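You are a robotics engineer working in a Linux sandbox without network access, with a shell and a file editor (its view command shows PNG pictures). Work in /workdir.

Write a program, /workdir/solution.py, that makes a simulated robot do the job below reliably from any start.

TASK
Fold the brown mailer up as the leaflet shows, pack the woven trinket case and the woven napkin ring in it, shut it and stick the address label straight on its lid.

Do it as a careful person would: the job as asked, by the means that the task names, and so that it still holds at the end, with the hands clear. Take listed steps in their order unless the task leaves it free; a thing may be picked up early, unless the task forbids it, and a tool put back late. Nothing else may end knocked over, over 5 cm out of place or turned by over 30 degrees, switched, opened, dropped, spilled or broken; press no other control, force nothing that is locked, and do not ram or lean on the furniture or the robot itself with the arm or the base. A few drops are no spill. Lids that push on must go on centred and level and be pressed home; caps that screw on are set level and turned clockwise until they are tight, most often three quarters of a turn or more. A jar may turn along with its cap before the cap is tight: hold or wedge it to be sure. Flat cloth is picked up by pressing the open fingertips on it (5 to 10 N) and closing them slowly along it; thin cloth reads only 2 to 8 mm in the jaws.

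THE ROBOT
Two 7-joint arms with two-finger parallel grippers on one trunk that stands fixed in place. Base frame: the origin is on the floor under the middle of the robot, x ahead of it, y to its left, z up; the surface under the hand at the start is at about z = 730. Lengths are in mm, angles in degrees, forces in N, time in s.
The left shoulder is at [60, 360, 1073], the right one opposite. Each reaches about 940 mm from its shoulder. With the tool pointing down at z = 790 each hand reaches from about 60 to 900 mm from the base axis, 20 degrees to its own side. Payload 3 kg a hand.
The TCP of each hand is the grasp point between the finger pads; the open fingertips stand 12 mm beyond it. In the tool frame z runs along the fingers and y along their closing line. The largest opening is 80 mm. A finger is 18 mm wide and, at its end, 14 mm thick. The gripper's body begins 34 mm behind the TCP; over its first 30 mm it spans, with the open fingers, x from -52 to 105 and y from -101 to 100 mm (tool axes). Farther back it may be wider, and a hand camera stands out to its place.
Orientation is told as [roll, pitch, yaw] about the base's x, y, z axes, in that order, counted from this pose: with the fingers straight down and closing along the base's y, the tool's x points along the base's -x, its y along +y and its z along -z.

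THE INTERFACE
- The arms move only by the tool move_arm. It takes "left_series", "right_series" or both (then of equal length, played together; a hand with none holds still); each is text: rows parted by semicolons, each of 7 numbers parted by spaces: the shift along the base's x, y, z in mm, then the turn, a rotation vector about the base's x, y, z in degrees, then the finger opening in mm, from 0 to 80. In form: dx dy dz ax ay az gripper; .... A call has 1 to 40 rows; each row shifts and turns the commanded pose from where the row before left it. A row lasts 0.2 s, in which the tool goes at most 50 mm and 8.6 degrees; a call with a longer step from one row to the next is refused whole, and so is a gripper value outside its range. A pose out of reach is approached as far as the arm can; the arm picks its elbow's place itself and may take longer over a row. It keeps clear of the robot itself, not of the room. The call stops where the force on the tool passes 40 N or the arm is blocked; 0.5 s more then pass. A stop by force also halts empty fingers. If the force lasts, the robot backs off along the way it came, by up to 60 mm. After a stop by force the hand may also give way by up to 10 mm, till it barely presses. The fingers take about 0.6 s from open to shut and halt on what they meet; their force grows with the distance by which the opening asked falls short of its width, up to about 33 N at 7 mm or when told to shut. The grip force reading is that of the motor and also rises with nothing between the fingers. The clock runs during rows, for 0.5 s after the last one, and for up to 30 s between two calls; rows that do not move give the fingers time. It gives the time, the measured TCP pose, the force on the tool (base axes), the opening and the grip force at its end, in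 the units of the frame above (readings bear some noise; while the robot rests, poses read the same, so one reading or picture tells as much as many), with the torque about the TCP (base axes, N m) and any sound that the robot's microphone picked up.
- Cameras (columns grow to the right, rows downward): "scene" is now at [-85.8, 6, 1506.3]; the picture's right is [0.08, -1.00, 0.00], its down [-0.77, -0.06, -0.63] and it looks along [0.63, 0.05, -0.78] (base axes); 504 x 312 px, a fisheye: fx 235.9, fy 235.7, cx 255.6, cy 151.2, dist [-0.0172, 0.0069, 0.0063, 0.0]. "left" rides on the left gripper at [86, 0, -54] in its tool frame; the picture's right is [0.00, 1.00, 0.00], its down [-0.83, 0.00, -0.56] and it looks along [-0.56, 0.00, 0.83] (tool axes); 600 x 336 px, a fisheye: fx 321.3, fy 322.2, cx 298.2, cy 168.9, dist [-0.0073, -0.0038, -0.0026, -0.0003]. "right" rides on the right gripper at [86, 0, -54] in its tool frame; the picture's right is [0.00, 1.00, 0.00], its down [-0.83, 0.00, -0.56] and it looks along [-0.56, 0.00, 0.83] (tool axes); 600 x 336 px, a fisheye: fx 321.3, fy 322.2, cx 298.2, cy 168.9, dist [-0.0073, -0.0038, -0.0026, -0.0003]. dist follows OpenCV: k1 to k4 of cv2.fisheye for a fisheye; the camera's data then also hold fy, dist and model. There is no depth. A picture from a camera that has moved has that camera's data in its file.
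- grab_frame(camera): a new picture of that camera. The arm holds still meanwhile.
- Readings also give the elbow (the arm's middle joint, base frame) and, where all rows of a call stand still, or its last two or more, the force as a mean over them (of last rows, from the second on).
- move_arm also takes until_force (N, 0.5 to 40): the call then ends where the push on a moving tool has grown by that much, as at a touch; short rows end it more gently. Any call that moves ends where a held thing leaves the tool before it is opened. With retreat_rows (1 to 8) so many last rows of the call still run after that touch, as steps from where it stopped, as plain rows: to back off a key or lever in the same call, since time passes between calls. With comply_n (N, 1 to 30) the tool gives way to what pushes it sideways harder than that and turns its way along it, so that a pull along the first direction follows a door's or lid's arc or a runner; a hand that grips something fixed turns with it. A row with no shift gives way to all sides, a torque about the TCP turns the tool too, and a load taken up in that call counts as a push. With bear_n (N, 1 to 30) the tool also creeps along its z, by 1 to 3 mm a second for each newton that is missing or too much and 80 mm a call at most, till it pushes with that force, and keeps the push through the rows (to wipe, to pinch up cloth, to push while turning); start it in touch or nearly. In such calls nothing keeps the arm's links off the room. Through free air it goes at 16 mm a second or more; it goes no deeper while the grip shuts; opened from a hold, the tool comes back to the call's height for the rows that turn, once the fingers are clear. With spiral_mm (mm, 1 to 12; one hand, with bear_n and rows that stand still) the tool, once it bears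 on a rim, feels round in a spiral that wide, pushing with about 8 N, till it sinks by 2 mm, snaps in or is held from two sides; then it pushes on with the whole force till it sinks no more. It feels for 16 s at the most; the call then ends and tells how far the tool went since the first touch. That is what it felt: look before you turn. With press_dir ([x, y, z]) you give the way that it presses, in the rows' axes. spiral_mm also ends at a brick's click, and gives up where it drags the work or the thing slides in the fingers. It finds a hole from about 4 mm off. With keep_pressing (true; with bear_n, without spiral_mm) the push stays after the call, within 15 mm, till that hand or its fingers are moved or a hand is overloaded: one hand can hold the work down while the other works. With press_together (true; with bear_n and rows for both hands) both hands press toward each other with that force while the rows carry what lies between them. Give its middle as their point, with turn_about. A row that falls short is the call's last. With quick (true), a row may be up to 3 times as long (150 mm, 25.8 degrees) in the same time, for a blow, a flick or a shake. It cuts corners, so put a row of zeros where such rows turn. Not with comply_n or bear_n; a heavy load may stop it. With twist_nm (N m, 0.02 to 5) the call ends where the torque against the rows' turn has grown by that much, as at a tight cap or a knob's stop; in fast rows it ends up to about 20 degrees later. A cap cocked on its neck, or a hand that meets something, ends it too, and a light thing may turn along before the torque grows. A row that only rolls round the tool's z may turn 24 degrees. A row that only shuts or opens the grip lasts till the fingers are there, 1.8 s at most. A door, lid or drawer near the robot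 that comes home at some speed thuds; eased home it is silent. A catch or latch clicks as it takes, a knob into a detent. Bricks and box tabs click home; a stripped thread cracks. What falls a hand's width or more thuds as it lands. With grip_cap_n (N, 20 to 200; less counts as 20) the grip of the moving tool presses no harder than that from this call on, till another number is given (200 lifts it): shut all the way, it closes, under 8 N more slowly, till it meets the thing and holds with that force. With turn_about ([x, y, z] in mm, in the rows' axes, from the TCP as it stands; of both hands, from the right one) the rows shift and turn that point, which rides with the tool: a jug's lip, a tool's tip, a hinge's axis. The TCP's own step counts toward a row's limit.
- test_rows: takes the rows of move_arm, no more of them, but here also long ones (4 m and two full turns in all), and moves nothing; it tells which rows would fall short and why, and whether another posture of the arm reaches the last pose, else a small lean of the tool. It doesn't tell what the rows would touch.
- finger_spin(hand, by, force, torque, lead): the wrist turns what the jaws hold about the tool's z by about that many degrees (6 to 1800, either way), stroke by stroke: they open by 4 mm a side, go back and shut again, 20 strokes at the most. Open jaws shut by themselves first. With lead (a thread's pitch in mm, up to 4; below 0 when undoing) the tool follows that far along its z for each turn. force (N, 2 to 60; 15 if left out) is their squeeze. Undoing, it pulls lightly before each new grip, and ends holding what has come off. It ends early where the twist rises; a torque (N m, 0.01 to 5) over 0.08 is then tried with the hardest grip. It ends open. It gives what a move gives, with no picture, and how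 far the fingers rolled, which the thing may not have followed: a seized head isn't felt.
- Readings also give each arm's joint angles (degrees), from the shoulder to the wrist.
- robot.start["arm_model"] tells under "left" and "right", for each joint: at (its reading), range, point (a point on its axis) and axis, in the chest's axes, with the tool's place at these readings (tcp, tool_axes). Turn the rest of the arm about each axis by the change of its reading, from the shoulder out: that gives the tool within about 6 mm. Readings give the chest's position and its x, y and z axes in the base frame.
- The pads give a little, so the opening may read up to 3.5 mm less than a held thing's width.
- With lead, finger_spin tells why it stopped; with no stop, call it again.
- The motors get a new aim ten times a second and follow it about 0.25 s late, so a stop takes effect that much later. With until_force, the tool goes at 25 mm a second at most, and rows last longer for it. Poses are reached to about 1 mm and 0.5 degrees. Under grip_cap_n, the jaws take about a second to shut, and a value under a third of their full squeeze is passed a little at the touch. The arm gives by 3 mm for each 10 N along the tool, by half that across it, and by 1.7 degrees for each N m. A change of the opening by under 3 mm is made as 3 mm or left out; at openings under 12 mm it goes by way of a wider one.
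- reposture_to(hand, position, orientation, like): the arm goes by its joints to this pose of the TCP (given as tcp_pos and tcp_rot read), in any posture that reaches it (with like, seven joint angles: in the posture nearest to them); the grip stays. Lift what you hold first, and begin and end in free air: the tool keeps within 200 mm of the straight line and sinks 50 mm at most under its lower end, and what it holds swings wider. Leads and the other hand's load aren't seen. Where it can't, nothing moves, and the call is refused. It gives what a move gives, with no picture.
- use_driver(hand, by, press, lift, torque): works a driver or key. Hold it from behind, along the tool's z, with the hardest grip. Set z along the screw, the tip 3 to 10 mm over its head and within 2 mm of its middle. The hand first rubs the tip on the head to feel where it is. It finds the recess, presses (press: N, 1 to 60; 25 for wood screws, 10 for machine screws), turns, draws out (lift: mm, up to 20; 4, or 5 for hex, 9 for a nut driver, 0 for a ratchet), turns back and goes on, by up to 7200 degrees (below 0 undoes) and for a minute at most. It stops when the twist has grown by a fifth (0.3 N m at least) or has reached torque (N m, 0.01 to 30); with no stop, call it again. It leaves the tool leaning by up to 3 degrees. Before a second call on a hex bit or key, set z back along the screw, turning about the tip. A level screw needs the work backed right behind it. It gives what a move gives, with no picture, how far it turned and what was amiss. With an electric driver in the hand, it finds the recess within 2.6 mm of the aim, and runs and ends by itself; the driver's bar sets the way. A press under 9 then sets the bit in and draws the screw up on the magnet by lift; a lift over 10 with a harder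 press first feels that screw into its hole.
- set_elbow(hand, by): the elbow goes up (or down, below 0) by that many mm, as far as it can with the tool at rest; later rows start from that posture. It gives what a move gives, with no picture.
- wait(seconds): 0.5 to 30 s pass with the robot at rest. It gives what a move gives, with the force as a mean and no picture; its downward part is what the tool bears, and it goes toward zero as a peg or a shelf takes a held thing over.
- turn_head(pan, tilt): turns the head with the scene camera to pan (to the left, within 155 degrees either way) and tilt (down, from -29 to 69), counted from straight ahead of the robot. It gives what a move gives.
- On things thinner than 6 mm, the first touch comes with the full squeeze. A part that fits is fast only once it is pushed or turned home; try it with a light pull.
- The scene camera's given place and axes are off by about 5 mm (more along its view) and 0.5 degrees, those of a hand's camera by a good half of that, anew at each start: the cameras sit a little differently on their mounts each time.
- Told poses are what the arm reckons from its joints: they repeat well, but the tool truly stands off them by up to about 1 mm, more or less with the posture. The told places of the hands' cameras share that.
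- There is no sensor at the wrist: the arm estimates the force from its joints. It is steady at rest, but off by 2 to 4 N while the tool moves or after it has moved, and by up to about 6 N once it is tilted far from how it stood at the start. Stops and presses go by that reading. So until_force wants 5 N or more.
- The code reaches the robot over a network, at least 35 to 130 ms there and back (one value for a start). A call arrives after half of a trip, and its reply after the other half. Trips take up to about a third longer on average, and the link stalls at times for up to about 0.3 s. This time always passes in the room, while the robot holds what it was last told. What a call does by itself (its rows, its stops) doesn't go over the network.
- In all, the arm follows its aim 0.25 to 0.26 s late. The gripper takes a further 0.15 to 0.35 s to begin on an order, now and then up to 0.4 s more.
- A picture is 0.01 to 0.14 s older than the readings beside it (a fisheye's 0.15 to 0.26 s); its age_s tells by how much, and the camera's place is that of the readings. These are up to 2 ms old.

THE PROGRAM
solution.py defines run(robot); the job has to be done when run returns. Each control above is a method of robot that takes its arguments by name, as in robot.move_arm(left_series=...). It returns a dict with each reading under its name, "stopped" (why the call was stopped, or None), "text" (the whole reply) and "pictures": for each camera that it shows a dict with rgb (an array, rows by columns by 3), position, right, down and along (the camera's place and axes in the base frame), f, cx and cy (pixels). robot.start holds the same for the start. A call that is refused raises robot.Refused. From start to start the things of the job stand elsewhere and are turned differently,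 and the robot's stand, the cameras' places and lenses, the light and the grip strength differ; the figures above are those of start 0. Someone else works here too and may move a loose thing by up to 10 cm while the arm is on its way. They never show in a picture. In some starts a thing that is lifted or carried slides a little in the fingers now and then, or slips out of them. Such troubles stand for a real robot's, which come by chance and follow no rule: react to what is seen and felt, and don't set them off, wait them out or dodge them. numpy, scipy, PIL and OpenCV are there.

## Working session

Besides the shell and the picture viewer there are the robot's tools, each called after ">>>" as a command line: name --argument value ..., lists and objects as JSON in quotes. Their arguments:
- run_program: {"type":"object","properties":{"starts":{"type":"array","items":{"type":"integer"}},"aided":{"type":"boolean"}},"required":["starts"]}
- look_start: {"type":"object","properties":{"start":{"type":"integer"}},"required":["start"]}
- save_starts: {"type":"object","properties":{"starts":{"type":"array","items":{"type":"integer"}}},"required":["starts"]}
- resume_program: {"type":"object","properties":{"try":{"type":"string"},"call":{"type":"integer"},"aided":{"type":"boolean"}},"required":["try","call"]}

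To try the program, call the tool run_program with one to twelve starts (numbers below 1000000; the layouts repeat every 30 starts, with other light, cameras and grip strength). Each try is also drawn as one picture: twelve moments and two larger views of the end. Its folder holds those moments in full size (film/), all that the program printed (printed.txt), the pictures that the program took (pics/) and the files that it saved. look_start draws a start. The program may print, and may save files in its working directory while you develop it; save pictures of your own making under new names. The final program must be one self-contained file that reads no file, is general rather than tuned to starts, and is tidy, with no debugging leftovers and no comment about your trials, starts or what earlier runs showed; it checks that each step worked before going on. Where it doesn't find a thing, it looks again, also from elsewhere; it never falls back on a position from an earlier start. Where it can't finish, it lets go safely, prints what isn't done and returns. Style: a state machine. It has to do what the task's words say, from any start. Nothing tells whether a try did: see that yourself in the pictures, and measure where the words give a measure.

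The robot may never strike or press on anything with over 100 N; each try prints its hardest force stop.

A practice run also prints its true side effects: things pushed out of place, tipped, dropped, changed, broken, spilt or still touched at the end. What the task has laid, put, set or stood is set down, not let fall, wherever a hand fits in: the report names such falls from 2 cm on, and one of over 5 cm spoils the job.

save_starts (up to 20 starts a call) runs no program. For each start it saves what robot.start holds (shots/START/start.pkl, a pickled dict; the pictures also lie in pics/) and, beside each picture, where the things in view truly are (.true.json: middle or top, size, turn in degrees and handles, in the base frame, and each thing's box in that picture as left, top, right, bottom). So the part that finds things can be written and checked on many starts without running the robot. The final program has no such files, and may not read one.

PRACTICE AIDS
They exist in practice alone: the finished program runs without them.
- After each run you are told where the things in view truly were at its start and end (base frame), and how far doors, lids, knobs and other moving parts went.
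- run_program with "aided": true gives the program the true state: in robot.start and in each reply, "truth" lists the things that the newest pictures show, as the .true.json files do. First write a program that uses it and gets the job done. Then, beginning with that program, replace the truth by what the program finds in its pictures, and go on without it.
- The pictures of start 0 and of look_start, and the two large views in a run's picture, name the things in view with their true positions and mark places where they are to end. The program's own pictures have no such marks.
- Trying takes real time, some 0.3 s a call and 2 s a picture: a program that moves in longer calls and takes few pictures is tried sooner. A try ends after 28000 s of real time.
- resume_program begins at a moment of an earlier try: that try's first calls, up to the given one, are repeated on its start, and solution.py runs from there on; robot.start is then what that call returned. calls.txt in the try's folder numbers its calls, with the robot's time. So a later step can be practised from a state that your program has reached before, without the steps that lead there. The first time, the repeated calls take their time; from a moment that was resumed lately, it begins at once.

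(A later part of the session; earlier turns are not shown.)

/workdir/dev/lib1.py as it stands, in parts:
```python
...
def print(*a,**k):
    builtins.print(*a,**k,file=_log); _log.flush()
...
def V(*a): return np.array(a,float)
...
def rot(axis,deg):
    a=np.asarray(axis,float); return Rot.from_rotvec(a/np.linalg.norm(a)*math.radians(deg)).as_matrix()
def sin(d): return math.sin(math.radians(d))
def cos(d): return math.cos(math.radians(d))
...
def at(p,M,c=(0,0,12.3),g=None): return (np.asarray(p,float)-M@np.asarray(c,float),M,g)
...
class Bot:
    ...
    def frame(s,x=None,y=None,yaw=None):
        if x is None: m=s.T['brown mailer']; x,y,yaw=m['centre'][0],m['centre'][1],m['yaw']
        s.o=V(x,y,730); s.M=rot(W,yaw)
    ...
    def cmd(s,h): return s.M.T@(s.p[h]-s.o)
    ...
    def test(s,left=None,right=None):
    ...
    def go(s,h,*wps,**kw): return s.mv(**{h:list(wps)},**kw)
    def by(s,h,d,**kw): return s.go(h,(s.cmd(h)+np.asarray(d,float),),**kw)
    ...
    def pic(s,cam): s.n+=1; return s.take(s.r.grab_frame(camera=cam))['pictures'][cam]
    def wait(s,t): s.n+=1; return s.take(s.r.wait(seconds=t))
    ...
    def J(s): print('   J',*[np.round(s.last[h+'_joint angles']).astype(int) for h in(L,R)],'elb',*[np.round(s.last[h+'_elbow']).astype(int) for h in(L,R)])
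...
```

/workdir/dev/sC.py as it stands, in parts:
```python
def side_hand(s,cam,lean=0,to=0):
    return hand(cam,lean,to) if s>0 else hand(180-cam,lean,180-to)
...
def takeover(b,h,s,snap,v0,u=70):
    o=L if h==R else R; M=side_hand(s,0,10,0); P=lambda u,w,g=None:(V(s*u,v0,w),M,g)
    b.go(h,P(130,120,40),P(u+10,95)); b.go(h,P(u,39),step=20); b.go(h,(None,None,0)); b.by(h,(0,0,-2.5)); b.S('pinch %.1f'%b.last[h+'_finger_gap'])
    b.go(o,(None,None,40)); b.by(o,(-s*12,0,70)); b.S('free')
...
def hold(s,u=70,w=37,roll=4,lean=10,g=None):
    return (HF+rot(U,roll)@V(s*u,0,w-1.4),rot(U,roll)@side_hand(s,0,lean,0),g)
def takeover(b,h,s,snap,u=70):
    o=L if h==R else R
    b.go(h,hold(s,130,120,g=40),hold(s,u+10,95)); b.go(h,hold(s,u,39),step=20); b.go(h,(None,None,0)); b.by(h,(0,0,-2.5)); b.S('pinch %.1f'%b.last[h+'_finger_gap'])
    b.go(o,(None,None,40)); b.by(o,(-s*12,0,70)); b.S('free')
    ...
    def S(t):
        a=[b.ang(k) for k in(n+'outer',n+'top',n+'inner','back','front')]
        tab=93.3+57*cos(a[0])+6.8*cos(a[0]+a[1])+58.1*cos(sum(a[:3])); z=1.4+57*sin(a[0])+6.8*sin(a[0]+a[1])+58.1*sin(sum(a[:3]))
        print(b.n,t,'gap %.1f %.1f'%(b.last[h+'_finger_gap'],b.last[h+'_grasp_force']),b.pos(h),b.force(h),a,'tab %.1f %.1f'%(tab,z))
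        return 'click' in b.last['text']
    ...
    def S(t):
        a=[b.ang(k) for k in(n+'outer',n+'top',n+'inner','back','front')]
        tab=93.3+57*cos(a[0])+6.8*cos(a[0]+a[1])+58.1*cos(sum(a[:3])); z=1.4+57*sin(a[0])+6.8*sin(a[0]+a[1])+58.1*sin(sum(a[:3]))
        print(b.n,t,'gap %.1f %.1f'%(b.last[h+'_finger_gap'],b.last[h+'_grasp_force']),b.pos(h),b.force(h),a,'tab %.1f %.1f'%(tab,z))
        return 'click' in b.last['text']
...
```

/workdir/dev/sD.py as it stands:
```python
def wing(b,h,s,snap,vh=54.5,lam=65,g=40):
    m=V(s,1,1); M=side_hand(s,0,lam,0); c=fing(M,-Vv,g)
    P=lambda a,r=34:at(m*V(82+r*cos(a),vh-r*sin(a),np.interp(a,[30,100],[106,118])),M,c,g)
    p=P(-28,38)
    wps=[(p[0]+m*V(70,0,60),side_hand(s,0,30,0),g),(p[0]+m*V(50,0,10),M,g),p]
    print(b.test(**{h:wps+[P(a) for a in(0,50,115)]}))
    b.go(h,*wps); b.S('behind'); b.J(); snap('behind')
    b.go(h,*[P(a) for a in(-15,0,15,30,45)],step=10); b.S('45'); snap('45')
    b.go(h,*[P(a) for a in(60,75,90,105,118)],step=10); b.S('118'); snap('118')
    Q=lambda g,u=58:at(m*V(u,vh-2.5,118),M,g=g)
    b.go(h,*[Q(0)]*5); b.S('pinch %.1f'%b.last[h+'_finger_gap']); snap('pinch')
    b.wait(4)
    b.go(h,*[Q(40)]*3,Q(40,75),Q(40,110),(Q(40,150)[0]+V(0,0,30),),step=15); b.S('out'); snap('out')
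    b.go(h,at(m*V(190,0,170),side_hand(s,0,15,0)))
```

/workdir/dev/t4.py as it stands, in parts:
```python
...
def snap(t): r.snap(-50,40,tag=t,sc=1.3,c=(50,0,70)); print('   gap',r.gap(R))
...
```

```bash
cd /workdir/dev; cat >> sD.py <<'E'
def tuck(b,h,s,snap,vh=57,zh=157.8,u=0,top=60):
    M0=side_hand(s,0); H=V(u,vh,zh); y=np.sign(M0[1,1])
    def G(t,r=24,dz=-2,g=None): 
        T=rot(U,t); return at(H+T@V(0,0,r)+V(0,0,dz),T@M0,g=g)
    print(b.test(**{h:[G(0,80,g=50),G(0),G(30),G(top)]}))
    b.go(h,(G(0,80)[0]+V(s*100,0,0),M0,50),G(0,80)); b.go(h,G(0,dz=0),step=20); b.go(h,(None,None,0)); b.S('pinch %.1f'%b.last[h+'_finger_gap'])
    b.go(h,*[G(t) for t in np.arange(0,top+1,6)]); b.S('turned'); b.J(); snap('turned')
    def E(t,tilt,g,r=26,dz=-2):
        T=rot(U,t); return at(H+T@V(0,1.4,r)+V(0,0,dz),rot(U,tilt)@M0,V(0,y*g/2,12.3),g)
    b.go(h,*[E(top,top,g) for g in(15,30,45,60)],*[E(top,top,60)]*2); b.S('opened'); snap('opened')
    b.go(h,*[E(top+(top-a)*0.3,a,60) for a in np.arange(top,-1,-6)]); b.S('upright'); snap('upright')
    F=lambda t,r=32,c=7:at(H+rot(U,t)@V(0,1.4,r),M0,V(0,y*(30+c),12.3),60)
    b.go(h,F(90,28,0),F(100,30,3),F(110,31,6),F(120,32,7),F(130,33,9),F(140,33,11),step=6); b.S('140'); snap('140')
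    b.wait(4)
    b.go(h,F(110),F(90),F(60,45),F(60,60)); b.S('back'); snap('back')
    Q=lambda v,z,g:at((u,v,z),M0,g=g)
    b.go(h,Q(vh-13,185,40),Q(vh-13,185,40),Q(vh-13,165,40),Q(vh-13,150,40),Q(vh-12,135,40),step=10); b.S('claw'); snap('claw')
    b.go(h,Q(vh-8,128,28),Q(vh-5,124,18),*[Q(vh-2.5,121,0)]*4); b.S('pinch %.1f'%b.last[h+'_finger_gap']); snap('pinch')
    b.wait(4)
    b.go(h,*[Q(vh-15,124,40)]*2,Q(vh-17,150,44),Q(vh-17,185,44),step=15); b.S('out')
E
cat > e39.py <<'E'
def main(b):
    b.frame(490,-37,-89); no=lambda t:0
    b.g[R]=0
    b.go(R,(None,None,40)); b.by(R,(0,-15,40)); b.by(R,(60,-20,60)); b.by(R,(130,0,40)); b.S('free')
    b.by(L,(0,0,70))
    tuck(b,L,-1,lambda t:b.pic('scene') if t in('turned','upright') else 0)
    b.pic('scene'); b.S('end')
E
cat lib1.py sB.py sC.py sD.py e39.py > ../solution.py; tail -1 ../runs/044_start0/calls.txt
```

```text
131 270.0 s grab_frame
```

>>> resume_program --try "044_start0" --call 130 --aided true

```text
start 0: the program ran to its end; ended at 307 s after 22 calls; force stops 0; side effects: none; picture: runs/045_start0/film.png
truly, at the start (base frame, mm): brown mailer middle [410.0, -30.0, 731.0], turned -84.0 degrees; woven trinket case middle [421.0, 275.0, 741.0], turned -167.0 degrees; brown mailer inside top [414.0, -30.0, 733.0], turned -84.0 degrees; woven napkin ring middle [534.0, 216.0, 740.0], turned 26.0 degrees; address label middle [689.0, -242.0, 805.0], turned -92.0 degrees; label feeder middle [732.0, -243.0, 767.0], turned -92.0 degrees; brown mailer right lid wing middle [578.0, -116.0, 731.0], turned to 0.0 degrees (shut 90.0, open 0.0); brown mailer right back ear middle [499.0, -134.0, 731.0], turned to 0.0 degrees (shut 90.0, open 0.0); brown mailer right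 inner wall middle [429.0, -214.0, 731.0], turned to -0.0 degrees (shut 90.0, open 0.0); brown mailer right wall top middle [425.0, -183.0, 731.0], turned to -0.0 degrees (shut 90.0, open 0.0); brown mailer right outer wall middle [422.0, -152.0, 731.0], turned to -0.0 degrees (shut 90.0, open 0.0); brown mailer lid middle [567.0, -14.0, 731.0], turned to -0.0 degrees (shut 90.0, open 0.0); brown mailer tuck flap middle [642.0, -6.0, 731.0], turned to -0.0 degrees (shut 90.0, open 0.0); brown mailer back wall middle [489.0, -22.0, 731.0], turned to -0.0 degrees (shut 90.0, open 0.0); brown mailer right front ear middle [343.0, -150.0, 731.0], turned to -0.0 degrees (shut 90.0, open 0.0); brown mailer left lid wing middle [557.0, 88.0, 731.0], turned to 0.0 degrees (shut 90.0, open 0.0)
truly, at the end (base frame, mm): brown mailer middle [553.0, -21.0, 731.0], turned -93.0 degrees; woven trinket case middle [421.0, 275.0, 741.0], turned -167.0 degrees; brown mailer inside top [557.0, -21.0, 733.0], turned -93.0 degrees; woven napkin ring middle [520.0, 206.0, 740.0], turned 21.0 degrees; address label middle [689.0, -242.0, 805.0], turned -92.0 degrees; brown mailer tuck flap middle [543.0, -20.0, 897.0], turned to -0.1 degrees (shut 90.0, open 0.0); brown mailer lid middle [579.0, -22.0, 832.0], turned to 27.9 degrees (shut 90.0, open 0.0); brown mailer right lid wing middle [557.0, -99.0, 823.0], turned to 100.8 degrees (shut 90.0, open 0.0); brown mailer left lid wing middle [565.0, 57.0, 823.0], turned to 100.9 degrees (shut 90.0, open 0.0); brown mailer right wall top middle [549.0, -111.0, 788.0], turned to 91.0 degrees (shut 90.0, open 0.0); brown mailer front wall middle [501.0, -18.0, 760.0], turned to 89.5 degrees (shut 90.0, open 0.0); brown mailer left wall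 top middle [557.0, 69.0, 789.0], turned to 87.3 degrees (shut 90.0, open 0.0); brown mailer right inner wall middle [549.0, -107.0, 761.0], turned to 88.3 degrees (shut 90.0, open 0.0); brown mailer back wall middle [604.0, -23.0, 760.0], turned to 91.3 degrees (shut 90.0, open 0.0); brown mailer right front ear middle [520.0, -109.0, 759.0], turned to 89.4 degrees (shut 90.0, open 0.0); brown mailer right outer wall middle [549.0, -114.0, 760.0], turned to 89.5 degrees (shut 90.0, open 0.0)
truly, parts that move: brown mailer right lid wing turns from 90 (shut) to 0 (open) degrees: 0 at the start, 0 to 100.8 on the way, 100.8 at the end; brown mailer right back ear turns from 90 (shut) to 0 (open) degrees: 0 at the start, 0 to 0 on the way, 0 at the end; brown mailer right inner wall turns from 90 (shut) to 0 (open) degrees: -0 at the start, -0 to 88.3 on the way, 88.3 at the end; brown mailer right wall top turns from 90 (shut) to 0 (open) degrees: -0 at the start, -0 to 91.9 on the way, 91 at the end; brown mailer right outer wall turns from 90 (shut) to 0 (open) degrees: -0 at the start, -0 to 89.5 on the way, 89.5 at the end; brown mailer lid turns from 90 (shut) to 0 (open) degrees: -0 at the start, -4.6 to 50.1 on the way, 27.9 at the end; brown mailer tuck flap turns from 90 (shut) to 0 (open) degrees: -0 at the start, -0.1 to 21.6 on the way, -0.1 at the end; brown mailer back wall turns from 90 (shut) to 0 (open) degrees: -0 at the start, -0 to 91.4 on the way, 91.3 at the end
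```

```bash
cd /workdir; ./dev/L 200
```

```text
18:24:05
== 045_start0
4 t274 free l[-193.7    2.3  181.7] F[0 1 0] r[259.7 -87.9 176.2] F[-1 -1  0] | 491 -26 731 -86 0  back=89 front=89 Lwing=101
ok
8 t280 pinch 2.9 l[  0.5  57.8 194.3] F[0 2 0] r[259.7 -88.  176. ] F[ 0 -1  1] | 492 -23 732 -89 0  back=89 front=89 Lwing=101
9 t282 turned l[  0.3  26.7 174.7] F[-2  0  1] r[259.6 -87.9 176. ] F[2 0 2] | 570 -21 741 -89 11  back=91 front=89 Lwing=101 lid=25 tuck=22
   J [-62 -65 116 133  42  -8 -48] [ -21  -19   35  166   40   30 -114] elb [ -18   60 1175] [  40 -302 1394]
11 t284 opened l[  0.6  10.1 151. ] F[-1  1  2] r[259.7 -88.  176. ] F[1 0 1] | 567 -21 750 -89 21  back=91 front=89 Lwing=101 lid=20 tuck=7.5
12 t287 upright l[  0.6   2.  175.9] F[0 2 1] r[259.6 -88.1 176. ] F[0 0 2] | 559 -21 748 -88 19  back=91 front=89 Lwing=101 lid=21 tuck=5.0
14 t289 140 l[  0.3  -5.6 146.7] F[-2  0  2] r[259.7 -88.  176. ] F[ 0 -1  2] | 561 -21 743 -88 13  back=91 front=89 Lwing=101 lid=43
16 t295 back l[  0.1 -31.  201.6] F[-1  1  0] r[259.6 -88.  176. ] F[ 1 -1  2] | 558 -20 747 -88 18  back=91 front=89 Lwing=101 lid=24
17 t299 claw l[  0.8  45.4 149. ] F[ 0 -1  4] r[259.7 -88.1 176. ] F[ 1 -1  1] | 566 -21 731 -88 0  back=91 front=89 Lwing=101 lid=37
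18 t301 pinch 20.5 l[  0.4  54.3 134.7] F[-1 -2  5] r[259.7 -88.  176. ] F[ 1 -1  1] | 583 -21 731 -89 0  back=91 front=89 Lwing=101 lid=50
20 t307 out l[ -0.3  39.8 197.6] F[-1  2 -2] r[259.7 -88.  176. ] F[ 1 -1  0] | 553 -21 731 -93 0  back=91 front=90 Lwing=101 lid=28
21 t307 end l[ -0.3  39.8 197.6] F[-1  2 -2] r[259.7 -88.  176. ] F[ 1 -1  0] | 553 -21 731 -93 0  back=91 front=90 Lwing=101 lid=28
```

```bash
cd /workdir/dev; cat >> sD.py <<'E'
def tuckturn(b,h,s,snap,vh=57,zh=157.8,top=78,lam=65):
    M0=side_hand(s,0,lam,0); H=V(0,vh,zh)
    def G(t,u=48,r=28,g=None):
        T=rot(U,t); return at(H+T@V(s*u,0,r),T@M0,g=g)
    wps=[G(0,150,35,44),G(0,100,45),G(0)]
    print(b.test(**{h:wps+[G(30),G(top)]}))
    b.go(h,*wps); b.go(h,(None,None,0)); b.S('pinch %.1f'%b.last[h+'_finger_gap'])
    b.go(h,*[G(t) for t in np.linspace(0,top,14)]); b.S('turned'); b.J(); snap('turned')
    b.wait(3)
    b.go(h,*[G(t) for t in np.linspace(top,48,5)]); b.go(h,*[G(48,g=24)]*3,G(48,100,50),step=20); b.S('off')
    b.go(h,at((s*170,vh-20,235),side_hand(s,0,10,0),g=44))
def tuckclaw(b,h,s,snap,vh=56,u=25):
    o=L if h==R else R
    M0=side_hand(s,0); Q=lambda d,z,g:at((s*u,vh-d+g/2,z),M0,g=g)
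    b.go(h,Q(29,225,44),Q(29,200,44)); b.go(h,Q(29,188,44),Q(35,175,44),Q(38,160,44),Q(37,146,44),step=8); b.S('claw'); snap('claw')
    b.go(o,*[hold(-s,40,38,g=30)]*2); T=lambda v,w,r,g=None,u=40:(hold(-s,u,w)[0]+V(0,v,0),rot(U,r)@hold(-s)[1],g)
    b.go(o,T(-15,40,0,60),T(-32,44,4,80),T(-36,60,10),T(-45,120,10,u=70),T(-40,160,0,u=230),step=20); b.S('free'); snap('free')
    b.go(h,Q(33,136,38),Q(25,128,29),Q(15,123,19),*[Q(3,121,0)]*4,step=6); b.S('pinch %.1f'%b.last[h+'_finger_gap']); snap('pinch')
    b.wait(4)
def shutlid(b,h,s,snap,u=0,g=61,hv=53.3):
    M0=side_hand(s,0)
    E=lambda v,z,g=g:at((s*u,v-g/2,z),M0,g=g)
    def palm(a,d=3.5):
        z=58.4+99.7*sin(a)+1.6-46.3; r=(z-58.4-1.4*cos(a))/sin(a)
        return E(hv-r*cos(a)+1.4*sin(a),z-d)
    tip=lambda a,d=2,g=g,r=40:E(hv-r*cos(a)+1.4*sin(a),58.4+r*sin(a)+1.4*cos(a)-d,g)
    u0=b.cmd(h)[0]*s
    b.go(h,*[at((s*u0,v,124),M0,g=gg) for v,gg in((50,20),(45,35),(40,50),(35,61),(32,61))],E(62,124),step=8); b.S('open'); snap('open')
    b.go(h,E(60,116),E(58,110),step=3); b.S('palm')
    b.go(h,*[palm(a) for a in(90,85,80,75,70)],step=5); b.S('70'); snap('70')
    b.go(h,*[palm(a) for a in(65,60,55,50)],step=5); b.S('50'); snap('50')
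    b.go(h,*[tip(a) for a in(45,40,35,32)],step=3); b.S('32'); snap('32')
    b.go(h,*[tip(a) for a in(28,24,20,16,12)],step=3); b.S('12'); snap('12')
    b.go(h,*[tip(12,2,x) for x in(65,70,75,80,80,80)]); b.S('wide')
    b.go(h,*[tip(a,3,80) for a in(9,6,3,0)],tip(0,5,80),step=3); b.S('0'); snap('0')
    b.wait(3); b.S('0')
    b.by(h,(0,0,12),step=3); b.S('eased')
    b.by(h,(0,0,70),step=10); b.S('up')
E
cat > e40.py <<'E'
def main(b):
    b.frame(491.5,-37,-89); no=lambda t:0
    b.g[L]=0
    takeover(b,R,1,no,u=40)
    b.by(R,(0,0,-1.5))
    b.by(L,(-100,0,30))
    wing(b,L,-1,no,back=False)
    tuckturn(b,L,-1,no)
    tuckclaw(b,L,-1,no)
    shutlid(b,L,-1,no)
    b.pic('scene'); b.S('end')
E
python3 - <<'E'
s=open('/workdir/dev/sD.py').read()
s=s.replace("lam=65,g=40):","lam=65,g=40,back=True):").replace("    b.go(h,at(m*V(190,0,170),side_hand(s,0,15,0)))","    if back: b.go(h,at(m*V(190,0,170),side_hand(s,0,15,0)))")
open('/workdir/dev/sD.py','w').write(s)
E
cat lib1.py sB.py sC.py sD.py e40.py > ../solution.py; sed -n '105,116p' ../runs/044_start0/calls.txt
```

```text
105 221.0 s move_arm
106 221.8 s move_arm
107 223.7 s move_arm
108 223.7 s test_rows
109 228.8 s move_arm
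110 230.4 s move_arm
111 232.0 s move_arm
112 233.5 s move_arm
113 238.1 s wait
114 241.6 s move_arm
115 243.6 s move_arm
116 245.2 s move_arm
```

```bash
cd /workdir; ls; ls dev; cat dev/lib1.py
```

```text
dev
pics
runs
shots
solution.py
start0
summ.py
L
X.pkl
cam.py
e1.py
e10.py
e11.py
e12.py
e13.py
e14.py
e15.py
e16.py
e17.py
e18.py
e19.py
e2.py
e20.py
e21.py
e22.py
e23.py
e24.py
e25.py
e26.py
e27.py
e28.py
e29.py
e3.py
e30.py
e31.py
e32.py
e33.py
e34.py
e35.py
e36.py
e37.py
e38.py
e39.py
e4.py
e40.py
e5.py
e6.py
e7.py
e8.py
e9.py
fit2.py
fitarm.py
ikt.py
kin.py
lib0.py
lib1.py
mont.py
o1
o2
r1.py
sB.py
sC.py
sD.py
sim.py
t1.py
t2.py
t3.py
t4.py
t5.py
t6.py
import numpy as np, cv2, math, json, pickle, time, builtins, os, sys
from scipy.spatial.transform import Rotation as Rot
_log=open('log.txt','w') if 'runs' in os.getcwd() else sys.stdout
def print(*a,**k):
    builtins.print(*a,**k,file=_log); _log.flush()
np.set_printoptions(precision=1,suppress=True)
L,R='left','right'
R0=np.diag([-1.,1.,-1.])
def V(*a): return np.array(a,float)
def rpy(r=0,p=0,y=0): return Rot.from_euler('xyz',[r,p,y],degrees=True).as_matrix()@R0
def rot(axis,deg):
    a=np.asarray(axis,float); return Rot.from_rotvec(a/np.linalg.norm(a)*math.radians(deg)).as_matrix()
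def sin(d): return math.sin(math.radians(d))
def cos(d): return math.cos(math.radians(d))
U,Vv,W=np.eye(3)
def hand(cam,lean=0,to=None):
    """fingers down, camera toward cam (angle from +u, or vector), body leaned toward `to`"""
    x=V(cos(cam),sin(cam),0) if np.isscalar(cam) else np.asarray(cam,float)
    M=np.column_stack([x,np.cross(-W,x),-W])
    if lean: M=rot(np.cross(W,V(cos(to),sin(to),0) if np.isscalar(to) else to),lean)@M
    return M
def at(p,M,c=(0,0,12.3),g=None): return (np.asarray(p,float)-M@np.asarray(c,float),M,g)
def low(M): return V(-9*np.sign(round(M[2,0],3)),0,12.3)
SHT={'brown mailer ':'','right ':'R','left ':'L',' wall':'','wall ':'','lid wing':'wing','tuck flap':'tuck',' ear':'Ear'}
def short(n):
    for a,c in SHT.items(): n=n.replace(a,c)
    return n
class Abort(Exception): pass
class Bot:
    strict=True
    def __init__(s,robot):
        s.r=robot; s.last=robot.start; s.p={};s.R={};s.g={}; s.T={}; s.fresh=set(); s.n=0
        for h in(L,R): s.sync(h); s.g[h]=min(80,max(0,s.last[h+'_finger_gap']))
        s.take(s.last); s.M=np.eye(3); s.o=V(0,0,730)
    def take(s,rep):
        s.last={**s.last,**rep}; s.fresh=set()
        for t in rep.get('truth') or []: s.T[t['name']]=t; s.fresh.add(t['name'])
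        s.extra=[l for l in rep['text'].split('\n') if not l.startswith(('clock','left_','right_','chest','head pan','stops so far','left joints allow','right joints allow'))]
        return rep
    def frame(s,x=None,y=None,yaw=None):
        if x is None: m=s.T['brown mailer']; x,y,yaw=m['centre'][0],m['centre'][1],m['yaw']
        s.o=V(x,y,730); s.M=rot(W,yaw)
    def sync(s,h): s.p[h]=np.array(s.last[h+'_tcp_pos'],float); s.R[h]=rpy(*s.last[h+'_tcp_rot'])
    def pos(s,h): return s.M.T@(np.array(s.last[h+'_tcp_pos'],float)-s.o)
    def cmd(s,h): return s.M.T@(s.p[h]-s.o)
    def ori(s,h): return s.M.T@s.R[h]
    def force(s,h): return s.M.T@np.array(s.last[h+'_wrist_force'],float)
    def ang(s,n):
        for k,t in s.T.items():
            if short(k)==n: return t['now']
    def path(s,h,wps,step,ang):
        out=[];p,M,g=s.p[h],s.R[h],s.g[h]
        for w in wps:
            w=tuple(w)+(None,)*(3-len(w))
            p1=p if w[0] is None else s.o+s.M@np.array(w[0],float); M1=M if w[1] is None else s.M@w[1]; g=g if w[2] is None else w[2]
            rv=Rot.from_matrix(M1@M.T).as_rotvec()
            n=max(1,int(math.ceil(max(np.linalg.norm(p1-p)/step,np.degrees(np.linalg.norm(rv))/ang)-1e-6)))
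            for i in range(1,n+1): out.append((p+(p1-p)*i/n,Rot.from_rotvec(rv*i/n).as_matrix()@M,g))
            p,M=p1,M1
        return out
    def mv(s,left=None,right=None,step=45,ang=8,**kw):
        paths={h:s.path(h,w,step,ang) for h,w in((L,left),(R,right)) if w}
        n=max(len(v) for v in paths.values())
        paths={h:v+[v[-1]]*(n-len(v)) for h,v in paths.items()}
        for k in range(0,n,40):
            args={}
            for h,v in paths.items():
                rows=[]
                for p,M,g in v[k:k+40]:
                    d=p-s.p[h]; a=Rot.from_matrix(M@s.R[h].T).as_rotvec(degrees=True)
                    rows.append(' '.join('%.3f'%x for x in [*d,*a,g])); s.p[h],s.R[h],s.g[h]=p,M,g
                args[h+'_series']='; '.join(rows)
            s.take(s.r.move_arm(**args,**kw)); s.n+=1
            if s.extra and not(kw.get('until_force') and s.last['stopped'] and 'limit' not in s.last['stopped']): print('   !!',[l[:230] for l in s.extra],*[np.array(s.last[h+'_joint angles']) for h in paths])
            reset=any('measured one' in l or 'out of reach' in l for l in s.extra)
            if kw.get('bear_n') and not s.last['stopped']:
                for h in paths: s.sync(h)
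            elif s.last['stopped'] and not kw.get('until_force'):
                for h in(L,R): s.sync(h)
            elif reset or s.last['stopped']:
                for h in paths: s.sync(h)
            for h in paths:
                e=np.linalg.norm(s.cmd(h)-s.pos(h))
                if e>13 and not kw.get('bear_n'): print('   !! off',h,s.cmd(h),s.pos(h),s.last[h+'_joint angles'])
            if s.strict and (any('out of reach' in l for l in s.extra) or 'limit' in (s.last['stopped'] or '')): s.S('ABORT'); raise Abort()
            if s.last['stopped']: break
        return s.last
    def test(s,left=None,right=None):
        paths={h:s.path(h,w,3000,60) for h,w in((L,left),(R,right)) if w}; n=max(len(v) for v in paths.values()); args={}
        for h,v in paths.items():
            p,M=s.p[h],s.R[h]; r=[]
            for q,N,g in v+[v[-1]]*(n-len(v)):
                r.append(' '.join('%.3f'%x for x in [*(q-p),*Rot.from_matrix(N@M.T).as_rotvec(degrees=True),g])); p,M=q,N
            args[h+'_series']='; '.join(r)
        t=s.r.test_rows(**args)['text']
        return 'ok' if t.startswith('every') else t.replace(' hand would fall short','').replace('the arm would meet','meets').replace(' (1 is at the shoulder)','')[:110]
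    def go(s,h,*wps,**kw): return s.mv(**{h:list(wps)},**kw)
    def by(s,h,d,**kw): return s.go(h,(s.cmd(h)+np.asarray(d,float),),**kw)
    def bear(s,h,n,rows=6,**kw):
        s.go(h,*[(None,)]*rows,bear_n=n,keep_pressing=True,**kw)
    def off(s,h,d=(0,0,25)):
        s.by(h,d); s.sync(h)
    def pic(s,cam): s.n+=1; return s.take(s.r.grab_frame(camera=cam))['pictures'][cam]
    def wait(s,t): s.n+=1; return s.take(s.r.wait(seconds=t))
    def S(s,tag='',hs=(L,R),th=1.5):
        m=s.T.get('brown mailer')
        print('%d t%.0f'%(s.n,s.last['clock']),tag,*['%s%s F%s'%(h[0],s.pos(h),np.round(s.force(h)).astype(int)) for h in hs],'|',*([*[int(x) for x in m['centre']],int(m['yaw']),m['tilt'],'' if 'brown mailer' in s.fresh else '(old)'] if m else []),' '.join('%s=%.0f'%(short(n),t['now']) if abs(t['now'])>8 else '%s=%.1f'%(short(n),t['now']) for n,t in sorted(s.T.items()) if 'now' in t and n in s.fresh and abs(t['now'])>th))
    def J(s): print('   J',*[np.round(s.last[h+'_joint angles']).astype(int) for h in(L,R)],'elb',*[np.round(s.last[h+'_elbow']).astype(int) for h in(L,R)])
def run(robot):
    try: main(Bot(robot))
    except Abort: print('aborted')
```

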